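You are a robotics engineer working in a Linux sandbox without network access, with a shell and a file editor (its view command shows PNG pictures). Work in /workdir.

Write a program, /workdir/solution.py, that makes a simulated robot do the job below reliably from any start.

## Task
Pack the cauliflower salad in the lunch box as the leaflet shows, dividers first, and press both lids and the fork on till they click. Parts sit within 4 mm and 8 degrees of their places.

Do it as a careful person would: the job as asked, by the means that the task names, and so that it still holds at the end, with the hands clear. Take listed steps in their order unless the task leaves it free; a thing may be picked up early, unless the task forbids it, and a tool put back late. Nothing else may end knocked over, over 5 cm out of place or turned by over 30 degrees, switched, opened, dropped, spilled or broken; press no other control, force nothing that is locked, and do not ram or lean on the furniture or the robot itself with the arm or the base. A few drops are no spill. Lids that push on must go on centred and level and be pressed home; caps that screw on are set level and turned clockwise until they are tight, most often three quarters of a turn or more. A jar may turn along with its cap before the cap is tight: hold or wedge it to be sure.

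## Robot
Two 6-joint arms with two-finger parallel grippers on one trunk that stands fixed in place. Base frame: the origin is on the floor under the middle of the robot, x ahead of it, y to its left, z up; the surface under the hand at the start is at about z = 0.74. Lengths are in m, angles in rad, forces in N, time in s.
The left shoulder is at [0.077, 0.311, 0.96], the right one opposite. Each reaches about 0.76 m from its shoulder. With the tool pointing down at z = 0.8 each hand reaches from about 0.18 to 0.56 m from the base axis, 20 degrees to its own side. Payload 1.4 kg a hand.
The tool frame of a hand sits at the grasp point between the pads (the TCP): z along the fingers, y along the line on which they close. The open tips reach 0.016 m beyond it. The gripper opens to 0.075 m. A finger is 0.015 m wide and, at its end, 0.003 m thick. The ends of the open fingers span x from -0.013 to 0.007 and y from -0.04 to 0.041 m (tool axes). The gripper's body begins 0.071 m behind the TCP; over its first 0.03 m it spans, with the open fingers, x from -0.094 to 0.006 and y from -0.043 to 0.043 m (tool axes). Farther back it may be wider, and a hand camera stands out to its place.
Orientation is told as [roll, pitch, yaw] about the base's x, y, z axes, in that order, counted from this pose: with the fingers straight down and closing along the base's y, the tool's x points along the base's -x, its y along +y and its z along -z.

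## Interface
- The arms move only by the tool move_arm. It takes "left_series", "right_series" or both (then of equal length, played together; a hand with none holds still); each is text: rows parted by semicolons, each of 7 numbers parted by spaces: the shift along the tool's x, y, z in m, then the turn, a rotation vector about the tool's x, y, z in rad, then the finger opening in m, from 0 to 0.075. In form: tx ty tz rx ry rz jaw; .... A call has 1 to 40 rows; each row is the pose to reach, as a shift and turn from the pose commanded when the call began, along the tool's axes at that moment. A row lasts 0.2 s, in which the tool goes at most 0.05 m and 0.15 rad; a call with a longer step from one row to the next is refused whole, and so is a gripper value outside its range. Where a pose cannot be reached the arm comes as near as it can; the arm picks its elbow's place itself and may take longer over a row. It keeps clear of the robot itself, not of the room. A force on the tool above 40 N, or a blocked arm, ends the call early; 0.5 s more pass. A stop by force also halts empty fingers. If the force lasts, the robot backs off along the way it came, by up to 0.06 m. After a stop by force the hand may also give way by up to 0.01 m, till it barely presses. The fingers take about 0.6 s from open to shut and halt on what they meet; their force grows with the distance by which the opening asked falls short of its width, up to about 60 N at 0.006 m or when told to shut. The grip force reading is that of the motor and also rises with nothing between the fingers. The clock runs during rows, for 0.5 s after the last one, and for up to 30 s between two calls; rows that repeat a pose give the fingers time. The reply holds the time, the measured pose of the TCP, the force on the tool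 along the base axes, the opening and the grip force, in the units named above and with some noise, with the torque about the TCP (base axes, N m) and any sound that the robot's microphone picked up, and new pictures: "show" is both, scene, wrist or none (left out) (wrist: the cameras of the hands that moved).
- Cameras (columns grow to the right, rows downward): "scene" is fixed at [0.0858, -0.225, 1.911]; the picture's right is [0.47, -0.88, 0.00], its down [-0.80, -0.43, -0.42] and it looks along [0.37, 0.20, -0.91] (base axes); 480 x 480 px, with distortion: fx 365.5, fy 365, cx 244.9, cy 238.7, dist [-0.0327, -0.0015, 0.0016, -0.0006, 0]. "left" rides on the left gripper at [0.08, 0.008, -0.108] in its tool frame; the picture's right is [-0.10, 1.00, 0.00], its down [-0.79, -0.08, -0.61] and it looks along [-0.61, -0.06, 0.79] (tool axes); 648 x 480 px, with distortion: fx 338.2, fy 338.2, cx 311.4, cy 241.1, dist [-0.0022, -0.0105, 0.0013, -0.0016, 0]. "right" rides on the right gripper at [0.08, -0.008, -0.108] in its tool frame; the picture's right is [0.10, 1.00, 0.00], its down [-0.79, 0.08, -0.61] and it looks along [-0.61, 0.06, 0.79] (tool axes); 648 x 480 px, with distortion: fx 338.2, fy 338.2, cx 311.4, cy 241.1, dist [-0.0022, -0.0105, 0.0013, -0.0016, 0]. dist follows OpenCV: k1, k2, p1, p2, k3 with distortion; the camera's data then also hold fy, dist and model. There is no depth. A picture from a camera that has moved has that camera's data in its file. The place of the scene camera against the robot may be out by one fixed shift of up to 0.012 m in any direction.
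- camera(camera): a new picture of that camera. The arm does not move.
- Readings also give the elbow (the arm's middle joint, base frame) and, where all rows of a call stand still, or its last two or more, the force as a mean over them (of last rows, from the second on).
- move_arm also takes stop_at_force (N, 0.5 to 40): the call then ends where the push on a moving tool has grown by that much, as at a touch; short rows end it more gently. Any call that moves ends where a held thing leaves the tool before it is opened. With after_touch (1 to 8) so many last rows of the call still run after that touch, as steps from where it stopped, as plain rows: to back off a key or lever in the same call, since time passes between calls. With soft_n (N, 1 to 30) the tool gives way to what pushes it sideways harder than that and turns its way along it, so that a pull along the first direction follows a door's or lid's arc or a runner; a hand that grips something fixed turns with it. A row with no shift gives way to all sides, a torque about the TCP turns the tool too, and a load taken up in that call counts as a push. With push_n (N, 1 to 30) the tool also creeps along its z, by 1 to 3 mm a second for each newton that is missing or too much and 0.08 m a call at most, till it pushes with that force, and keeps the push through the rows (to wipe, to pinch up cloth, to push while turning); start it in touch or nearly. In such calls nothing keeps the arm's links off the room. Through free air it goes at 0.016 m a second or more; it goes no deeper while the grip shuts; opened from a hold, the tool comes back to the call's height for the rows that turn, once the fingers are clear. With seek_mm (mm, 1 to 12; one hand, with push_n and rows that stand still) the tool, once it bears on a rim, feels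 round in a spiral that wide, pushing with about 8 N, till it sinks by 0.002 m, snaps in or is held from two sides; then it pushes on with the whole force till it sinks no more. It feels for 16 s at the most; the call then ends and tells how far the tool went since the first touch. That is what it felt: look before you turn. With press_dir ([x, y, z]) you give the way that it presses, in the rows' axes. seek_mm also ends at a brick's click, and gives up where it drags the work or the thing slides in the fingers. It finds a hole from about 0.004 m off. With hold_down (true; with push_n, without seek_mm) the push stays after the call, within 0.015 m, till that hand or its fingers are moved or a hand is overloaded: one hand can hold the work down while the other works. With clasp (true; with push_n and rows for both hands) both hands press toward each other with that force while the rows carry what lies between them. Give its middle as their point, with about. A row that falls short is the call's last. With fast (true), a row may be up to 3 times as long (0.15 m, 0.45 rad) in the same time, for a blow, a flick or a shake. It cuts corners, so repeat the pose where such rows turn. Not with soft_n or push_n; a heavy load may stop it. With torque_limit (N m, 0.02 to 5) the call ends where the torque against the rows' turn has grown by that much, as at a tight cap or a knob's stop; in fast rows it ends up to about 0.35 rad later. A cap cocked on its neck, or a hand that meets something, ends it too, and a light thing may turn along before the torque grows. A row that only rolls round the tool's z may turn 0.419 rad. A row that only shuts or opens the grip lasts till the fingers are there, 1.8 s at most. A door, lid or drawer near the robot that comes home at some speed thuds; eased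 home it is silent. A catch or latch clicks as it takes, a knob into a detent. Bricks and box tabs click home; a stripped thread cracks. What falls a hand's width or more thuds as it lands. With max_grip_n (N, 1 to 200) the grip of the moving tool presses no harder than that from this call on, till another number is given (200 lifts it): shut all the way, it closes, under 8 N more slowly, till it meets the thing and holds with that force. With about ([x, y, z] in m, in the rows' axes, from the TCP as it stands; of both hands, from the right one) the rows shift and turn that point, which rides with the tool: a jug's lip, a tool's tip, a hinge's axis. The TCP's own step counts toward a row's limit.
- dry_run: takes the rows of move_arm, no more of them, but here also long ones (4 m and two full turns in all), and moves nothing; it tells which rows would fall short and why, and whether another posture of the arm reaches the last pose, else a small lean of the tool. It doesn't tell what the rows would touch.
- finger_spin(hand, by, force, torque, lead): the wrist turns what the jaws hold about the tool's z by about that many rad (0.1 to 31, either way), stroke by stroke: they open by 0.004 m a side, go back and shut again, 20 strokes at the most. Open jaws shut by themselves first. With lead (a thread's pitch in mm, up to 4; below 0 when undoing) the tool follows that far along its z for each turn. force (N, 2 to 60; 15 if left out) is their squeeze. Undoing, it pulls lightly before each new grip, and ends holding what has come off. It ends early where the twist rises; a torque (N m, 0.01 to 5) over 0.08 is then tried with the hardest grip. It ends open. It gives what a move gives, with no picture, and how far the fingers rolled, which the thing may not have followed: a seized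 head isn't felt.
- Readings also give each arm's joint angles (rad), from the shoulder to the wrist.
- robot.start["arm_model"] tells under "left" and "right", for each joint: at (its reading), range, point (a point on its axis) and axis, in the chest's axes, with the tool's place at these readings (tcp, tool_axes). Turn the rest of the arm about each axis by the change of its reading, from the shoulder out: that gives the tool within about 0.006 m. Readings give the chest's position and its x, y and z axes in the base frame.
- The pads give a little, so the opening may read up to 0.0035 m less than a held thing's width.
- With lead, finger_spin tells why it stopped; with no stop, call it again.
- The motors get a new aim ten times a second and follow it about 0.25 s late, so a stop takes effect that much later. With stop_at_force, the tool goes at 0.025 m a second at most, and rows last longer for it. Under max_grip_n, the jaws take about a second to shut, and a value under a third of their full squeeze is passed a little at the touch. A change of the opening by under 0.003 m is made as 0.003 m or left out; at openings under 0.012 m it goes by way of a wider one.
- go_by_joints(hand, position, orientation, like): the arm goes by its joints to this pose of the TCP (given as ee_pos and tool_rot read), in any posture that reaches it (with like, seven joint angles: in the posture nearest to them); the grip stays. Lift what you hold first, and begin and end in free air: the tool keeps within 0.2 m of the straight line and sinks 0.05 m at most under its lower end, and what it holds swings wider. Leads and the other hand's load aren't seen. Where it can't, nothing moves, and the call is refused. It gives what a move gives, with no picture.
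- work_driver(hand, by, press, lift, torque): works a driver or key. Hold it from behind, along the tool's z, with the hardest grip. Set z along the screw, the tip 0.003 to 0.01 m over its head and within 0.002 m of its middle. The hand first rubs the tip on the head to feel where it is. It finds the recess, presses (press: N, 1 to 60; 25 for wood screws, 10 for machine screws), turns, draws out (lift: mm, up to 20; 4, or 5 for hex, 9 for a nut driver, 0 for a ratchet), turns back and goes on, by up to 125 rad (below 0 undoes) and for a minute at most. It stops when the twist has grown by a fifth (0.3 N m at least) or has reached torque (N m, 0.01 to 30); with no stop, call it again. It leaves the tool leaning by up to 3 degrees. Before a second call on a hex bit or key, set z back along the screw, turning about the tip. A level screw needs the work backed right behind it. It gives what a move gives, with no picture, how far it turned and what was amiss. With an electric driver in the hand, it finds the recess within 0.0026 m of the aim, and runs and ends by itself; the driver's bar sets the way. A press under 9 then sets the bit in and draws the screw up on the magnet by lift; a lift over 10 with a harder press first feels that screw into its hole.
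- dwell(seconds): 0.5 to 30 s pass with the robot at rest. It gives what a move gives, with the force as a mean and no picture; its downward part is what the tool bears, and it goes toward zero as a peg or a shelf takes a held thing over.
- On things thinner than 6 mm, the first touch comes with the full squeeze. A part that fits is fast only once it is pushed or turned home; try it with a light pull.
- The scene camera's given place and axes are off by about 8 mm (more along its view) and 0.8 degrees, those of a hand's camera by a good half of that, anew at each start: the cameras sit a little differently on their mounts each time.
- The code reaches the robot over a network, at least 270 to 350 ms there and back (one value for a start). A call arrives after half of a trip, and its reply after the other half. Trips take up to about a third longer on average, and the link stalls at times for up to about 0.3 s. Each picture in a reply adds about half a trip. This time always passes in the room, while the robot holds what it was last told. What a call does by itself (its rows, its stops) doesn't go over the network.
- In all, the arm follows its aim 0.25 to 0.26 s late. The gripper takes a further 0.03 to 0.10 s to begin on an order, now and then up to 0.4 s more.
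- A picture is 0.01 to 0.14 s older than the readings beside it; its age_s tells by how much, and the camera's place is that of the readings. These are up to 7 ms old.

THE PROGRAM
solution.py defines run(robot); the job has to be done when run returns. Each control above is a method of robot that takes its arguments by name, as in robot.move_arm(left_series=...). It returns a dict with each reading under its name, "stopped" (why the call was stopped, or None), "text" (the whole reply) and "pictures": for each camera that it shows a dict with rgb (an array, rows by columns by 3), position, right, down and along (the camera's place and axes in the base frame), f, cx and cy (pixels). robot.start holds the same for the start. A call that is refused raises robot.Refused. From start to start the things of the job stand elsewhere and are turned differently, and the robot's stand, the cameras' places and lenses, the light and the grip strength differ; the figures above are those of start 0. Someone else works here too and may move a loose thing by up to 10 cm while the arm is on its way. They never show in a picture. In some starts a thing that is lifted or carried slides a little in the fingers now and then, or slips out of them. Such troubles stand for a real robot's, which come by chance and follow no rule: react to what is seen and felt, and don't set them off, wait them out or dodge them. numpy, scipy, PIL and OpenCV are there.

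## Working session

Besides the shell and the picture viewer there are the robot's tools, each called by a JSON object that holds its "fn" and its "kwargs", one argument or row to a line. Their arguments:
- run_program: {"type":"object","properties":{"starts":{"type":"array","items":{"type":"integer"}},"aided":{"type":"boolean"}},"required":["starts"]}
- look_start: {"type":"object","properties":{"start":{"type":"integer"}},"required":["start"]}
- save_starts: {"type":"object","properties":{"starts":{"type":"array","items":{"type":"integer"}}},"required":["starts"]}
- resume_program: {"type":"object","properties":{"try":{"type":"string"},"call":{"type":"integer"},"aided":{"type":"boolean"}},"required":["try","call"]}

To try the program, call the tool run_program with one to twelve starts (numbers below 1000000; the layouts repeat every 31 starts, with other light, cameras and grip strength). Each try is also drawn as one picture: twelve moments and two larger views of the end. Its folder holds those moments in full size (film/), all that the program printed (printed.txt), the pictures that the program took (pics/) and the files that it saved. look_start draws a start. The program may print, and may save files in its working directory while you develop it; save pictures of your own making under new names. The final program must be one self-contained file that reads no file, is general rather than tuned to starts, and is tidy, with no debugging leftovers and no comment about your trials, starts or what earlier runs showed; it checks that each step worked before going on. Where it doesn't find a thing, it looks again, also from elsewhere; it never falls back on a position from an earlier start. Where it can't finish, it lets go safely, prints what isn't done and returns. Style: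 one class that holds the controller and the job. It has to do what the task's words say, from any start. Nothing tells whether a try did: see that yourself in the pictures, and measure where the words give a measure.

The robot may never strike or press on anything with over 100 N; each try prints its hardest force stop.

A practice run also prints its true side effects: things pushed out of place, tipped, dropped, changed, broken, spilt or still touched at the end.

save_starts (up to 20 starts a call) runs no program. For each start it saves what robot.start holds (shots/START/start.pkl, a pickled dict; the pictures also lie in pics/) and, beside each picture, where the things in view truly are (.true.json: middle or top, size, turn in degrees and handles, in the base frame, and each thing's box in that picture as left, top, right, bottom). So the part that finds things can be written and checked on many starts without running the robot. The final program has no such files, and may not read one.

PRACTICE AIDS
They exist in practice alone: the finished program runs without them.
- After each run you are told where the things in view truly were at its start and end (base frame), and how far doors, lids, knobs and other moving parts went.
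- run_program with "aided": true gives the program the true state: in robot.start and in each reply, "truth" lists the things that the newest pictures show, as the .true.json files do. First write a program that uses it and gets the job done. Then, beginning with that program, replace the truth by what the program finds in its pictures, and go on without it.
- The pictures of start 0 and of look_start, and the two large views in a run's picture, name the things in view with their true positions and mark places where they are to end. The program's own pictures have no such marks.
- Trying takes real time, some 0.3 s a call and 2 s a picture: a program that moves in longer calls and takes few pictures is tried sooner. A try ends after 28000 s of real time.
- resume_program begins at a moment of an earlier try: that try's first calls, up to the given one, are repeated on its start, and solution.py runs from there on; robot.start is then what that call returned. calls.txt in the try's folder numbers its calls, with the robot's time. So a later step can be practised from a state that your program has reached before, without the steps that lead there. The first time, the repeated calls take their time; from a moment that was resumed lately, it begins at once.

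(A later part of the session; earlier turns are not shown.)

{"fn": "run_program", "kwargs": {
  "starts": [25,29,56,60,6],
  "aided": true
}}

```text
start 25: the program ran to its end; ended at 626 s after 207 calls; force stops 0; side effects: none; picture: runs/069_start25/film.png
truly, at the start (base frame, m): lunch box middle [0.497, -0.033, 0.765], turned -95.0 degrees; divider middle [0.362, -0.254, 0.767], turned -104.0 degrees; divider middle [0.405, -0.264, 0.767], turned -104.0 degrees; raw floret middle [0.337, 0.463, 0.757], turned -131.0 degrees; raw floret middle [0.681, 0.245, 0.756], turned 103.0 degrees; raw floret middle [0.623, 0.471, 0.757], turned -18.0 degrees; raw floret middle [0.454, 0.287, 0.765], turned -1.0 degrees; raw floret middle [0.548, 0.307, 0.765], turned 98.0 degrees; raw floret middle [0.627, 0.39, 0.765], turned -135.0 degrees; cucumber chunk middle [0.406, 0.363, 0.752], turned -62.0 degrees; cucumber chunk middle [0.443, 0.211, 0.76], turned 41.0 degrees; cucumber chunk middle [0.481, 0.137, 0.752], turned -109.0 degrees; sweet corn cup middle [0.358, 0.204, 0.759], turned -136.0 degrees; dressing pot middle [0.325, 0.294, 0.758], turned -105.0 degrees; dressing pot lid middle [0.412, 0.474, 0.746], turned -8.0 degrees; lunch box lid middle [0.564, -0.389, 0.754], turned 94.0 degrees
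truly, at the end (base frame, m): lunch box middle [0.497, -0.033, 0.765], turned -95.0 degrees; divider middle [0.362, -0.254, 0.767], turned -104.0 degrees; divider middle [0.405, -0.264, 0.767], turned -104.0 degrees; raw floret middle [0.337, 0.463, 0.757], turned -131.0 degrees; raw floret middle [0.556, 0.056, 0.759], turned 48.0 degrees; raw floret middle [0.623, 0.471, 0.757], turned -18.0 degrees; raw floret middle [0.454, 0.287, 0.765], turned -1.0 degrees; raw floret middle [0.548, 0.307, 0.765], turned 98.0 degrees; raw floret middle [0.627, 0.39, 0.765], turned -135.0 degrees; cucumber chunk middle [0.406, 0.363, 0.752], turned -62.0 degrees; cucumber chunk middle [0.443, 0.211, 0.76], turned 41.0 degrees; cucumber chunk middle [0.481, 0.137, 0.752], turned -109.0 degrees; sweet corn cup middle [0.358, 0.204, 0.759], turned -136.0 degrees; dressing pot middle [0.325, 0.294, 0.758], turned -105.0 degrees; dressing pot lid middle [0.412, 0.474, 0.746], turned -8.0 degrees; lunch box lid middle [0.564, -0.389, 0.754], turned 94.0 degrees
{'PICK FAILED': 3, 'SURVEY': 1, 'STUDY': 5}
206   confirm floret 1 sc0.50 seen0.85 d [-0.2, 1.5, -0.1] est[-0.3, 1.5, -0.1] t0 TRUE[-0.5, 4.8, -1.7] t66
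Not done: divider, floret, cucumber chunk, corn cup, dressing pot, dressing pot lid, lunch box lid, fork
207 END 465 103

start 29: the program ran to its end; ended at 803 s after 284 calls; force stops 0; side effects: none; picture: runs/069_start29/film.png
truly, at the start (base frame, m): lunch box middle [0.394, 0.036, 0.765], turned -90.0 degrees; divider middle [0.278, -0.219, 0.767], turned -95.0 degrees; divider middle [0.322, -0.223, 0.767], turned -95.0 degrees; raw floret middle [0.257, 0.405, 0.757], turned -15.0 degrees; raw floret middle [0.402, 0.346, 0.765], turned 83.0 degrees; raw floret middle [0.524, 0.433, 0.765], turned 4.0 degrees; raw floret middle [0.435, 0.276, 0.765], turned 136.0 degrees; raw floret middle [0.277, 0.255, 0.757], turned 77.0 degrees; raw floret middle [0.578, 0.304, 0.759], turned 172.0 degrees; cucumber chunk middle [0.538, 0.531, 0.752], turned -60.0 degrees; cucumber chunk middle [0.284, 0.489, 0.752], turned 52.0 degrees; cucumber chunk middle [0.359, 0.275, 0.76], turned -41.0 degrees; sweet corn cup middle [0.238, 0.146, 0.759], turned -174.0 degrees; dressing pot middle [0.343, 0.205, 0.758], turned -1.0 degrees; dressing pot lid middle [0.37, 0.527, 0.746], turned -137.0 degrees; lunch box lid middle [0.466, -0.339, 0.754], turned -83.0 degrees
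truly, at the end (base frame, m): lunch box middle [0.394, 0.036, 0.765], turned -90.0 degrees; divider middle [0.278, -0.219, 0.767], turned -95.0 degrees; divider middle [0.322, -0.223, 0.767], turned -95.0 degrees; raw floret middle [0.257, 0.405, 0.757], turned -15.0 degrees; raw floret middle [0.402, 0.346, 0.765], turned 83.0 degrees; raw floret middle [0.524, 0.433, 0.765], turned 4.0 degrees; raw floret middle [0.435, 0.276, 0.765], turned 136.0 degrees; raw floret middle [0.277, 0.255, 0.757], turned 77.0 degrees; raw floret middle [0.578, 0.304, 0.759], turned 172.0 degrees; cucumber chunk middle [0.538, 0.531, 0.752], turned -60.0 degrees; cucumber chunk middle [0.284, 0.489, 0.752], turned 52.0 degrees; cucumber chunk middle [0.359, 0.275, 0.76], turned -41.0 degrees; sweet corn cup middle [0.238, 0.146, 0.759], turned -174.0 degrees; dressing pot middle [0.343, 0.205, 0.758], turned -1.0 degrees; dressing pot lid middle [0.37, 0.527, 0.746], turned -137.0 degrees; lunch box lid middle [0.466, -0.339, 0.754], turned -83.0 degrees
{'NO PLAN': 35, 'SURVEY': 1, 'STUDY': 35}
Stopped: a floret is not in its place
Not done: divider, floret, cucumber chunk, corn cup, dressing pot, dressing pot lid, lunch box lid, fork
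284 END 672 198

start 56: the program ran to its end; ended at 664 s after 219 calls; force stops 0; side effects: none; picture: runs/069_start56/film.png
truly, at the start (base frame, m): lunch box middle [0.497, -0.033, 0.765], turned -95.0 degrees; divider middle [0.362, -0.254, 0.767], turned -104.0 degrees; divider middle [0.405, -0.264, 0.767], turned -104.0 degrees; raw floret middle [0.337, 0.463, 0.757], turned -131.0 degrees; raw floret middle [0.681, 0.245, 0.756], turned 103.0 degrees; raw floret middle [0.623, 0.471, 0.757], turned -18.0 degrees; raw floret middle [0.454, 0.287, 0.765], turned -1.0 degrees; raw floret middle [0.548, 0.307, 0.765], turned 98.0 degrees; raw floret middle [0.627, 0.39, 0.765], turned -135.0 degrees; cucumber chunk middle [0.406, 0.363, 0.752], turned -62.0 degrees; cucumber chunk middle [0.443, 0.211, 0.76], turned 41.0 degrees; cucumber chunk middle [0.481, 0.137, 0.752], turned -109.0 degrees; sweet corn cup middle [0.358, 0.204, 0.759], turned -136.0 degrees; dressing pot middle [0.325, 0.294, 0.758], turned -105.0 degrees; dressing pot lid middle [0.412, 0.474, 0.746], turned -8.0 degrees; lunch box lid middle [0.564, -0.389, 0.754], turned 94.0 degrees
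truly, at the end (base frame, m): lunch box middle [0.497, -0.032, 0.765], turned -95.0 degrees; divider middle [0.362, -0.254, 0.767], turned -104.0 degrees; divider middle [0.405, -0.264, 0.767], turned -104.0 degrees; raw floret middle [0.337, 0.463, 0.757], turned -131.0 degrees; raw floret middle [0.553, 0.052, 0.761], turned 176.0 degrees; raw floret middle [0.623, 0.471, 0.757], turned -18.0 degrees; raw floret middle [0.454, 0.287, 0.765], turned -1.0 degrees; raw floret middle [0.627, 0.39, 0.765], turned -135.0 degrees; cucumber chunk middle [0.406, 0.363, 0.752], turned -62.0 degrees; cucumber chunk middle [0.443, 0.211, 0.76], turned 41.0 degrees; cucumber chunk middle [0.481, 0.137, 0.752], turned -109.0 degrees; sweet corn cup middle [0.358, 0.204, 0.759], turned -136.0 degrees; dressing pot middle [0.325, 0.294, 0.758], turned -105.0 degrees; dressing pot lid middle [0.412, 0.474, 0.746], turned -8.0 degrees; lunch box lid middle [0.564, -0.389, 0.754], turned 94.0 degrees; picnic fork middle [0.358, -0.04, 0.746], turned -79.0 degrees
{'PICK FAILED': 3, 'SURVEY': 1, 'STUDY': 6}
218   confirm floret 1 sc0.85 seen0.81 d [-1.9, 0.2, -0.0] est[-1.9, 0.0, -0.0] t0 TRUE[-3.2, -0.3, 0.3] t0
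Not done: divider, floret, cucumber chunk, corn cup, dressing pot, dressing pot lid, lunch box lid, fork
219 END 504 123

start 60: the program ran to its end; ended at 841 s after 284 calls; force stops 0; side effects: none; picture: runs/069_start60/film.png
truly, at the start (base frame, m): lunch box middle [0.394, 0.036, 0.765], turned -90.0 degrees; divider middle [0.278, -0.219, 0.767], turned -95.0 degrees; divider middle [0.322, -0.223, 0.767], turned -95.0 degrees; raw floret middle [0.257, 0.405, 0.757], turned -15.0 degrees; raw floret middle [0.402, 0.346, 0.765], turned 83.0 degrees; raw floret middle [0.524, 0.433, 0.765], turned 4.0 degrees; raw floret middle [0.435, 0.276, 0.765], turned 136.0 degrees; raw floret middle [0.277, 0.255, 0.757], turned 77.0 degrees; raw floret middle [0.578, 0.305, 0.759], turned 172.0 degrees; cucumber chunk middle [0.538, 0.531, 0.752], turned -60.0 degrees; cucumber chunk middle [0.283, 0.489, 0.752], turned 52.0 degrees; cucumber chunk middle [0.359, 0.275, 0.76], turned -41.0 degrees; sweet corn cup middle [0.238, 0.146, 0.759], turned -174.0 degrees; dressing pot middle [0.343, 0.205, 0.758], turned -1.0 degrees; dressing pot lid middle [0.37, 0.527, 0.746], turned -137.0 degrees; lunch box lid middle [0.466, -0.339, 0.754], turned -83.0 degrees
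truly, at the end (base frame, m): lunch box middle [0.394, 0.036, 0.765], turned -90.0 degrees; divider middle [0.278, -0.219, 0.767], turned -95.0 degrees; divider middle [0.322, -0.223, 0.767], turned -95.0 degrees; raw floret middle [0.257, 0.405, 0.757], turned -15.0 degrees; raw floret middle [0.402, 0.346, 0.765], turned 83.0 degrees; raw floret middle [0.524, 0.433, 0.765], turned 4.0 degrees; raw floret middle [0.435, 0.276, 0.765], turned 136.0 degrees; raw floret middle [0.277, 0.255, 0.757], turned 77.0 degrees; raw floret middle [0.578, 0.305, 0.759], turned 172.0 degrees; cucumber chunk middle [0.538, 0.531, 0.752], turned -60.0 degrees; cucumber chunk middle [0.283, 0.489, 0.752], turned 52.0 degrees; cucumber chunk middle [0.359, 0.275, 0.76], turned -41.0 degrees; sweet corn cup middle [0.238, 0.146, 0.759], turned -174.0 degrees; dressing pot middle [0.343, 0.205, 0.758], turned -1.0 degrees; dressing pot lid middle [0.37, 0.527, 0.746], turned -137.0 degrees; lunch box lid middle [0.466, -0.339, 0.754], turned -83.0 degrees
{'NO PLAN': 35, 'SURVEY': 1, 'STUDY': 35}
Stopped: a floret is not in its place
Not done: divider, floret, cucumber chunk, corn cup, dressing pot, dressing pot lid, lunch box lid, fork
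284 END 672 194

start 6: the program ran to its end; ended at 972 s after 248 calls; force stops 0; side effects: none; picture: runs/069_start6/film.png
truly, at the start (base frame, m): lunch box middle [0.503, -0.028, 0.765], turned -90.0 degrees; divider middle [0.369, -0.288, 0.767], turned -106.0 degrees; divider middle [0.412, -0.3, 0.767], turned -106.0 degrees; raw floret middle [0.519, 0.147, 0.757], turned 176.0 degrees; raw floret middle [0.523, 0.407, 0.765], turned -91.0 degrees; raw floret middle [0.624, 0.383, 0.765], turned 4.0 degrees; raw floret middle [0.333, 0.22, 0.757], turned -58.0 degrees; raw floret middle [0.556, 0.481, 0.757], turned -166.0 degrees; raw floret middle [0.341, 0.152, 0.757], turned -92.0 degrees; cucumber chunk middle [0.411, 0.467, 0.752], turned 3.0 degrees; cucumber chunk middle [0.61, 0.302, 0.76], turned -89.0 degrees; cucumber chunk middle [0.677, 0.253, 0.758], turned 116.0 degrees; sweet corn cup middle [0.417, 0.142, 0.759], turned -59.0 degrees; dressing pot middle [0.365, 0.296, 0.758], turned -157.0 degrees; dressing pot lid middle [0.365, 0.373, 0.746], turned 2.0 degrees; lunch box lid middle [0.554, -0.4, 0.754], turned -94.0 degrees
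truly, at the end (base frame, m): lunch box middle [0.503, -0.028, 0.765], turned -90.0 degrees; divider middle [0.369, -0.288, 0.767], turned -106.0 degrees; divider middle [0.412, -0.3, 0.767], turned -106.0 degrees; raw floret middle [0.519, 0.147, 0.757], turned 176.0 degrees; raw floret middle [0.523, 0.407, 0.765], turned -91.0 degrees; raw floret middle [0.624, 0.383, 0.765], turned 4.0 degrees; raw floret middle [0.333, 0.22, 0.757], turned -58.0 degrees; raw floret middle [0.341, 0.152, 0.757], turned -92.0 degrees; cucumber chunk middle [0.547, 0.329, 0.76], turned -87.0 degrees; cucumber chunk middle [0.671, 0.258, 0.758], turned 116.0 degrees; sweet corn cup middle [0.417, 0.142, 0.759], turned -59.0 degrees; lunch box lid middle [0.554, -0.4, 0.754], turned -94.0 degrees; picnic fork middle [0.371, -0.056, 0.746], turned 101.0 degrees; divider rack middle [0.391, -0.294, 0.748], turned -106.0 degrees; thin pole middle [0.398, -0.705, 0.796], turned -90.0 degrees; puck lamp middle [0.313, -0.7, 0.755], turned -90.0 degrees
{'PICK FAILED': 20, 'SURVEY': 1, 'out of reach': 1, 'STUDY': 20}
Stopped: a cucumber chunk is not in its place
Not done: divider, floret, cucumber chunk, corn cup, dressing pot, dressing pot lid, lunch box lid, fork
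248 END 957 435
```

```bash
cd /workdir; cp dev/final_v2.py solution.py; ls runs | tail -8; cat dev/sol_walldrop.py; for s in 29 6; do echo == $s; head -60 runs/069_start$s/dev.txt | cut -c1-220; done
```

```text
068_start47
068_start61
068_start92
069_start25
069_start29
069_start56
069_start6
069_start60
import sys; sys.path.insert(0,'/workdir/dev')
from devrun import *
class Far(only(FLORET,CUCUMBER)):
    """Practice only: lets the food from the wall fall a few times, and ends once it stands in the open."""
    left_drops=3;rng=np.random.default_rng(1);taking=False
    def next_move(s,kind):
        s.save();todo=[t for t in s.of_kind(kind) if t.place is None and (s.at_wall(t) or has_fallen(t))]
        if not todo: raise StopIteration
        return todo[0],0
    def pack(s,kind):
        for t in s.things: t.sure|=not s.at_wall(t)
        try: super().pack(kind)
        except StopIteration: pass
    def pick(s,thing,leg):
        s.taking=s.at_wall(thing) and s.left_drops>0;r=super().pick(thing,leg);s.taking=False;return r
    def rise(s,arm,*a,**k):
        if s.taking and arm.held:
            s.left_drops-=1;s.say('*** DROP w',mm(arm.width));t=s.tool(arm);r=(.3,-.3,.3)[s.left_drops]
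            s.drive(arm,line(t,frame(about(0,r)@t[:3,:3],t[:3,3]+(-.004,0,.035)),step=.008))
            Packer.play(s,arm,[arm.aim]*3,arm.width+.012);Packer.play(s,arm,[arm.aim]*6,0.0)
        super().rise(arm,*a,**k)
def run(robot): hushed(robot,Far(Rec(robot)))
== 29
53 SURVEY
72   missing [] unsure ['floret', 'floret', 'floret', 'fork']
72 STUDY floret [0.578 0.305]
79   studied [0.78, 0.17, 0.71, 0.61, 0.38, 0.16, 0.21, 0.29, 0.25, 0.25, 0.42] e[-0.6, -0.6, -2.7] t0/29
79 NO PLAN floret [0.577 0.303 0.74 ] 0.0
79 STUDY floret [0.577 0.303]
85   studied [0.78, 0.16, 0.71, 0.61, 0.35, 0.15, 0.22, 0.27, 0.24, 0.21, 0.39] e[-0.5, 0.0, -2.7] t0/29
85 NO PLAN floret [0.578 0.304 0.74 ] 0.0
85 STUDY floret [0.578 0.304]
91   studied [0.78, 0.16, 0.71, 0.62, 0.35, 0.17, 0.22, 0.27, 0.24, 0.21, 0.41] e[-0.3, -0.3, -2.8] t0/29
91 NO PLAN floret [0.578 0.304 0.74 ] 0.0
91 STUDY floret [0.578 0.304]
97   studied [0.78, 0.14, 0.71, 0.6, 0.31, 0.17, 0.21, 0.27, 0.24, 0.23, 0.39] e[-0.6, -0.1, -2.7] t0/29
97 NO PLAN floret [0.577 0.304 0.74 ] 0.0
97 STUDY floret [0.577 0.304]
103   studied [0.77, 0.14, 0.7, 0.6, 0.35, 0.17, 0.22, 0.28, 0.25, 0.22, 0.4] e[-0.6, -0.2, -2.6] t0/29
103 NO PLAN floret [0.577 0.304 0.74 ] 0.0
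103 STUDY floret [0.577 0.304]
109   studied [0.78, 0.16, 0.71, 0.6, 0.36, 0.18, 0.23, 0.26, 0.25, 0.22, 0.37] e[-0.5, -0.4, -2.8] t0/29
109 NO PLAN floret [0.578 0.304 0.74 ] 0.0
109 STUDY floret [0.578 0.304]
115   studied [0.77, 0.15, 0.71, 0.61, 0.35, 0.19, 0.21, 0.28, 0.26, 0.2, 0.39] e[-0.2, -0.1, -2.6] t0/29
115 NO PLAN floret [0.578 0.304 0.74 ] 0.0
115 STUDY floret [0.578 0.304]
121   studied [0.79, 0.18, 0.73, 0.6, 0.35, 0.16, 0.22, 0.32, 0.25, 0.2, 0.4] e[-0.2, -0.6, -2.6] t0/29
121 NO PLAN floret [0.578 0.303 0.74 ] 0.0
121 STUDY floret [0.578 0.303]
127   studied [0.81, 0.15, 0.72, 0.61, 0.3, 0.16, 0.21, 0.28, 0.23, 0.24, 0.4] e[-0.8, -0.0, -2.7] t0/29
127 NO PLAN floret [0.577 0.304 0.74 ] 0.0
127 STUDY floret [0.577 0.304]
133   studied [0.79, 0.17, 0.72, 0.62, 0.35, 0.17, 0.22, 0.28, 0.24, 0.23, 0.37] e[-0.9, -0.1, -2.6] t0/29
133 NO PLAN floret [0.577 0.304 0.74 ] 0.0
133 STUDY floret [0.577 0.304]
139   studied [0.76, 0.17, 0.72, 0.61, 0.35, 0.18, 0.22, 0.24, 0.25, 0.21, 0.42] e[-0.7, -0.4, -2.5] t0/29
139 NO PLAN floret [0.577 0.304 0.74 ] 0.0
139 STUDY floret [0.577 0.304]
145   studied [0.8, 0.17, 0.72, 0.62, 0.34, 0.18, 0.23, 0.25, 0.25, 0.22, 0.4] e[-0.7, 0.0, -2.7] t0/29
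145 NO PLAN floret [0.577 0.304 0.74 ] 0.0
145 STUDY floret [0.577 0.304]
151   studied [0.79, 0.16, 0.7, 0.62, 0.36, 0.18, 0.22, 0.24, 0.25, 0.23, 0.38] e[-0.5, -0.0, -2.8] t0/29
151 NO PLAN floret [0.578 0.304 0.74 ] 0.0
151 STUDY floret [0.578 0.304]
157   studied [0.77, 0.16, 0.7, 0.6, 0.33, 0.16, 0.21, 0.27, 0.24, 0.2, 0.38] e[-0.4, -0.2, -2.7] t0/29
157 NO PLAN floret [0.578 0.304 0.74 ] 0.0
157 STUDY floret [0.578 0.304]
163   studied [0.76, 0.14, 0.7, 0.6, 0.34, 0.19, 0.22, 0.26, 0.24, 0.23, 0.39] e[-0.0, -0.1, -2.7] t0/29
163 NO PLAN floret [0.578 0.304 0.74 ] 0.0
163 STUDY floret [0.578 0.304]
169   admit [('floret', 0.7), ('floret', 0.22), ('floret', 0.26)] []
169   studied [0.1, 0.07, 0.1, 0.16, 0.22, 0.16, 0.18, 0.14, 0.19, 0.15, 0.26] e[-0.8, -0.4, -3.0] t0/29
169 NO PLAN floret [0.577 0.304 0.739] 0.0
169 STUDY floret [0.577 0.304]
175   studied [0.8, 0.14, 0.71, 0.61, 0.32, 0.19, 0.22, 0.29, 0.24, 0.24, 0.37] e[-0.3, -0.1, -2.8] t0/29
175 NO PLAN floret [0.578 0.304 0.74 ] 0.0
175 STUDY floret [0.578 0.304]
181   studied [0.78, 0.17, 0.69, 0.62, 0.35, 0.17, 0.22, 0.26, 0.24, 0.26, 0.38] e[-0.6, -0.1, -2.7] t0/29
181 NO PLAN floret [0.577 0.304 0.74 ] 0.0
181 STUDY floret [0.577 0.304]
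187   studied [0.79, 0.15, 0.73, 0.6, 0.34, 0.18, 0.23, 0.3, 0.23, 0.24, 0.43] e[-1.0, -0.2, -2.6] t0/29
187 NO PLAN floret [0.577 0.304 0.74 ] 0.0
== 6
52 SURVEY
71   missing [] unsure ['cucumber chunk', 'floret']
71 STUDY cucumber chunk [0.678 0.252]
78   studied [0.63, 0.87, 0.28, 0.87, 0.07, 0.1, 0.11, 0.06, 0.03, 0.08, 0.11, 0.12] e[0.7, -1.0, -2.5] t9/9
78 PICK cucumber chunk [0.679 0.252] left cost3.3 [0.35 0.06]
80   confirm cucumber 1 sc0.46 seen0.89 d [-2.5, 0.6, -0.3] e[-0.6, -0.4, -2.9] t0/9
88   down [-1.2, 0.3, -1.8] [-0.2, 0.6, -0.0] att [-0.0, 48.0, 0.0] F [-3.0, -0.0, 2.0]
89 *** DROP w 40.0
   ! 91 move_arm ["left hand out of reach, approached as far as the arm can: row 1 (row 1: the arm can't take that pose from this posture; short by 0.0 m and 0.052 rad)"]
95   PICK FAILED w 0.6
95 STUDY cucumber chunk [0.669 0.26 ]
101   admit [('cucumb', 0.55), ('cucumb', 0.43)] []
101   studied [0.0, 0.0] e[7.2, -3.0, -6.1] t16/18
101 PICK cucumber chunk [0.681 0.255] left cost5.0 [0.35 0.06]
103   confirm cucumber 1 sc0.17 seen0.87 d [-1.9, 0.9, -0.2] e[9.5, -3.0, -6.4] t0/18
103   PICK FAILED w 0.6
103 STUDY cucumber chunk [0.681 0.255]
109   admit [('cucumb', 0.43)] []
109   studied [0.0, 0.0, 0.0, 0.04] e[1.6, -1.5, -3.4] t17/18
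109 PICK cucumber chunk [0.675 0.257] left cost5.3 [0.35 0.06]
111   confirm cucumber 1 sc0.21 seen0.87 d [-0.8, 0.2, -0.1] e[4.1, -1.5, -3.8] t0/18
111   PICK FAILED w 0.6
111 STUDY cucumber chunk [0.675 0.257]
117   admit [('cucumb', 0.65)] []
117   studied [0.0, 0.0] e[4.1, -1.6, -4.1] t17/18
117 PICK cucumber chunk [0.678 0.256] left cost6.4 [0.35 0.06]
119   confirm cucumber 1 sc0.19 seen0.87 d [-1.8, 0.5, -0.1] e[6.5, -1.6, -4.5] t0/18
119   PICK FAILED w 0.6
119 STUDY cucumber chunk [0.678 0.256]
125   admit [('cucumb', 0.47)] []
125   studied [0.0, 0.01] e[0.9, -1.2, -3.2] t18/18
125 PICK cucumber chunk [0.674 0.257] left cost7.3 [0.35 0.06]
127   confirm cucumber 1 sc0.21 seen0.87 d [-0.6, 0.0, -0.3] e[3.4, -1.1, -3.6] t0/18
127   PICK FAILED w 0.6
127 STUDY cucumber chunk [0.674 0.257]
133   admit [('cucumb', 0.64)] []
133   studied [0.0, 0.0] e[3.6, -0.9, -3.6] t17/18
133 PICK cucumber chunk [0.677 0.257] left cost8.4 [0.35 0.06]
135   confirm cucumber 1 sc0.20 seen0.87 d [-1.6, -0.2, -0.2] e[6.1, -0.9, -4.0] t0/18
135   PICK FAILED w 0.6
135 STUDY cucumber chunk [0.677 0.257]
141   admit [('cucumb', 0.7)] []
141   studied [0.0, 0.0, 0.0, 0.09] e[4.4, -1.9, -4.8] t17/18
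141 PICK cucumber chunk [0.678 0.256] left cost9.6 [0.35 0.06]
143   confirm cucumber 1 sc0.17 seen0.87 d [-1.5, 0.5, -0.0] e[6.8, -1.9, -5.2] t0/18
143   PICK FAILED w 0.6
143 STUDY cucumber chunk [0.678 0.256]
149   admit [('cucumb', 0.47)] []
149   studied [0.0, 0.0] e[0.6, -1.0, -3.2] t18/18
149 PICK cucumber chunk [0.674 0.257] left cost10.3 [0.35 0.06]
151   confirm cucumber 1 sc0.19 seen0.86 d [-1.3, 0.0, -0.3] e[3.2, -0.9, -3.6] t0/18
151   PICK FAILED w 0.6
151 STUDY cucumber chunk [0.674 0.257]
157   admit [('cucumb', 0.67)] []
157   studied [0.0, 0.0, 0.0, 0.06] e[3.5, -1.3, -3.7] t17/18
157 PICK cucumber chunk [0.677 0.257] left cost11.4 [0.35 0.06]
159   confirm cucumber 1 sc0.24 seen0.87 d [-1.8, 0.2, -0.1] e[6.0, -1.3, -4.1] t0/18
159   PICK FAILED w 0.6
159 STUDY cucumber chunk [0.677 0.257]
165   admit [('cucumb', 0.47)] []
```

```bash
cd /workdir/dev; diff -r src_bak23 src
```

```text
diff -r src_bak23/a_base.py src/a_base.py
21a22
> FARTHEST_BOX = 0.555    # beyond this x the fingers cannot stand steeply enough in the box
diff -r src_bak23/c_things.py src/c_things.py
100,101c100,101
< def either(first, second):
<     return Record(poses=np.vstack([first.poses, second.poses]), cost=np.r_[first.cost, second.cost])
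---
> def either(first, second, surcharge=0.0):
>     return Record(poses=np.vstack([first.poses, second.poses]), cost=np.r_[first.cost, second.cost + surcharge])
166c166,168
<     width=0.04, squeeze=5, holds=holds(0.022, rolls=(0, -0.1, 0.1, -0.2, 0.2, -0.45, 0.45)),
---
>     width=0.04, squeeze=5,
>     holds=either(holds(0.022, rolls=(0, -0.1, 0.1, -0.2, 0.2, -0.45, 0.45)),
>                  holds(0.024, leans=(0.845, 0.88), rolls=(0.33, -0.33), offsets=(-0.002,)), 1.0),
169,170c171,172
<     slacks=[slack(0.01, drops=(0, 0.005))] * 6, shoves=(0, 0.002, 0.004, 0.006, 0.009),
<     table_slack=slack(0.01, rolls=(0, 1.1, -1.1)),
---
>     slacks=[either(slack(0.01, drops=(0, 0.005)), slack(0.01, (0.14, -0.14), drops=(0, 0.004)), 5.0)] * 6,
>     shoves=(0, 0.002, 0.004, 0.006, 0.009), table_slack=slack(0.01, rolls=(0, 1.1, -1.1)),
225c227
<     slacks=[slack(0.007, rolls=(0, -0.07, 0.07, -0.14, 0.14, -0.21, 0.21))],
---
>     slacks=[either(slack(0.007, rolls=(0, -0.07, 0.07, -0.14, 0.14, -0.21, 0.21)), slack(0.007, (-0.3, 0.3)), 3.5)],
diff -r src_bak23/d_ctrl.py src/d_ctrl.py
14a15
>         self.reserved = []
diff -r src_bak23/e_find.py src/e_find.py
24c24
<         return distance(middle_of(thing), *carried(self.board, [WALL])) < 0.045
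---
>         return thing.kind.free and distance(middle_of(thing), *carried(self.board, [WALL])) < 0.045
diff -r src_bak23/f_plan.py src/f_plan.py
26a27,31
>     def best_of(self, costs):
>         """The arm and the choice that cost least, from a row of costs for each arm; no arm if nothing can be done."""
>         side, best = np.unravel_index(np.argmin(costs), np.shape(costs))
>         return self.arms[side] if np.isfinite(costs[side][best]) else None, best
> 
39,42c44,46
<         """How the fingers may move a thing that is hard to get at as they take it: in the box they
<         shove it toward its place, and on the lid they roll the fork."""
<         if index is None or not self.in_box(middle_of(thing)):
<             return NO_SLACK
---
>         """How the fingers may move a thing that is hard to get at as they take it: they roll the fork,
>         and in the box they shove food toward its place."""
>         boxed = self.in_box(middle_of(thing))
44c48,50
<             return FORK.slacks[0]
---
>             return either(NO_SLACK, FORK.slacks[0], 0.0 if boxed else 1.0)
>         if index is None or not boxed:
>             return NO_SLACK
62c68
<         blocks += [solid(self.box, BOX_SIZE), *carried(self.board, thing.kind.decoys)]
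---
>         blocks += [solid(self.box, BOX_SIZE), *self.reserved, *carried(self.board, thing.kind.decoys)]
80,81c86,87
<         """The ways to grip a thing as it lies. Food at the wall leaves the hand only a narrow range of leans
<         between the wall and the board, and the fingertips may have to stop a little short."""
---
>         """The ways to grip a thing as it lies. Food at the wall is taken as it comes, as if it stood upright.
>         It leaves the hand only a narrow range of leans, and the fingertips may have to stop a little short."""
83,89c89,91
<         lying = kind.fallen_holds or kind.holds
<         ways = lying if has_fallen(thing) else kind.holds
<         if not kind.free or not self.at_wall(thing):
<             return ways
<         # The thing is round, so its frame can be spun till the usual grips shut along the wall as these do.
<         usual, along = lying.poses[0, :2, 1], self.board[:3, 1] @ thing.pose[:3, :2]
<         thing.pose = thing.pose @ level(0, 0, 0, np.arctan2(*along[::-1]) - np.arctan2(*usual[::-1]))
---
>         if not self.at_wall(thing):
>             return kind.fallen_holds if has_fallen(thing) and kind.fallen_holds else kind.holds
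>         thing.pose = level(*apply(thing.pose, 0.02 * UP[None])[0] - 0.02 * UP, yaw_of(self.board))
91,94c93,94
<         aims = frame(self.board[:3, :3] @ about(0, roll) @ attitude(0, lean), apply(thing.pose, 0.022 * UP[None]))
<         poses = inverse(thing.pose) @ aims @ frame(pos=-PAD - np.outer(short, UP))
<         cost = np.where(np.abs(poses[:, 2, 1]) < 0.45, 1 + (short / 0.003) ** 2 - roll, np.inf)
<         return either(ways, Record(poses=poses, cost=cost))
---
>         poses = frame(about(0, roll) @ attitude(0, lean), 0.022 * UP) @ frame(pos=-PAD - np.outer(short, UP))
>         return either(kind.holds, Record(poses=poses, cost=(short / 0.003) ** 2 - roll), 1.0)
99,101c99,101
<         for a floret at the wall, which may lean more than it seems to. None if there is no way."""
<         kind, ways = thing.kind, self.grips(thing)
<         relay = index is None or kind is FLORET and self.at_wall(thing)
---
>         for food at the wall, which may lie askew. None if there is no way."""
>         kind, walled = thing.kind, self.at_wall(thing)
>         askew, ways = walled or has_fallen(thing), self.grips(thing)
110c110,111
<                 yield Record(arm=arm, hold=grips[i], turn=turns[i], spot=spot, cost=own[i] + take[i] + end[i] + rest)
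---
>                 yield Record(arm=arm, hold=grips[i], turn=turns[i], spot=spot, askew=askew,
>                              cost=own[i] + take[i] + end[i] + rest)
112c113
<         best = min(legs(None, leaves, np.inf if relay else 0), key=lambda leg: leg.cost)
---
>         best = min(legs(None, leaves, np.inf if index is None or walled else 0), key=lambda leg: leg.cost)
176c177,178
<         if not down or abs(arm.width - kind.width) > 0.006:
---
>         narrower = 0.02 if self.at_wall(thing) else 0.01 if kind is FLORET else 0.006
>         if not down or not -narrower < arm.width - kind.width < 0.006:
377,380c379,380
<         costs = [2 * self.appraise(arm, paths, 0, blocks).max(0) + extra for arm in self.arms]
<         side, best = np.unravel_index(np.argmin(costs), np.shape(costs))
<         arm = self.arms[side]
<         if not np.isfinite(costs[side][best]) or not self.travel(arm, raised(paths[0, best], HOVER)):
---
>         arm, best = self.best_of([2 * self.appraise(arm, paths, 0, blocks).max(0) + extra for arm in self.arms])
>         if not arm or not self.travel(arm, raised(paths[0, best], HOVER)):
393a394,411
>     def pull_box(self, way):
>         """Draws the empty box so far toward the robot by the inside of its near wall. Tells how far it came."""
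>         jaw, hooks = 0.05, frame(attitude(0, LEANS[6:]), (-0.05, 0, 0.04))
>         arm, best = self.best_of([self.appraise(arm, self.box @ hooks, jaw, self.obstacles()) for arm in self.arms])
>         if not arm or not self.travel(arm, raised(self.box @ hooks[best], HOVER)):
>             return 0.0
>         self.set_jaw(arm, jaw)
>         if not self.follow_box(self.look(arm)):
>             self.recover_box(arm)
>             return 0.0
>         before, start = self.box, self.box @ hooks[best]
>         if self.line_up(arm, start, 0.02, 0.04) and self.lower(arm, start, (0,), 0.04) < 0.005:
>             self.move_box(before @ shift(x=-way))
>             self.drive(arm, line(start, self.box @ shift(x=-0.018) @ hooks[best], step=0.005))
>         self.rise(arm)
>         self.recover_box(arm)
>         return max(before[0, 3] - self.box[0, 3], 0.0)
> 
407,409c425,426
<         side, best = np.unravel_index(np.argmin(costs), np.shape(costs))
<         arm = self.arms[side]
<         if not np.isfinite(costs[side][best]) or not self.travel(arm, raised(thing.pose @ holds[best], HOVER)):
---
>         arm, best = self.best_of(costs)
>         if not arm or not self.travel(arm, raised(thing.pose @ holds[best], HOVER)):
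diff -r src_bak23/g_job.py src/g_job.py
81d80
<         askew = has_fallen(thing) or kind is FLORET and self.at_wall(thing)
94c93
<             thing.sure = not askew and self.confirm(thing, [self.look(arm)])
---
>             thing.sure = not leg.askew and self.confirm(thing, [self.look(arm)])
148a148,166
>     def bring_box_near(self):
>         """Draws the box nearer if it stands at the end of the arms' reach, but not so far that it is out
>         of its place. What lies in the way is set aside first."""
>         allowed = 0.04
>         for _ in range(8):
>             way = min(self.box[0, 3] - FARTHEST_BOX, allowed)
>             if way < 0.01:
>                 break
>             self.reserved = [solid(self.box @ shift(x=-way), BOX_SIZE)]
>             hindering = [thing for thing in self.things
>                          if distance(apply(thing.pose, thing.kind.edges), *self.reserved).min() < 0.007]
>             if not hindering:
>                 allowed -= self.pull_box(way)
>             elif leg := hindering[0].sure and self.plan(hindering[0], None):
>                 self.carry(hindering[0], None, leg)
>             else:
>                 self.study(hindering[0])
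>         self.reserved = []
> 
154a173
>         self.bring_box_near()
```

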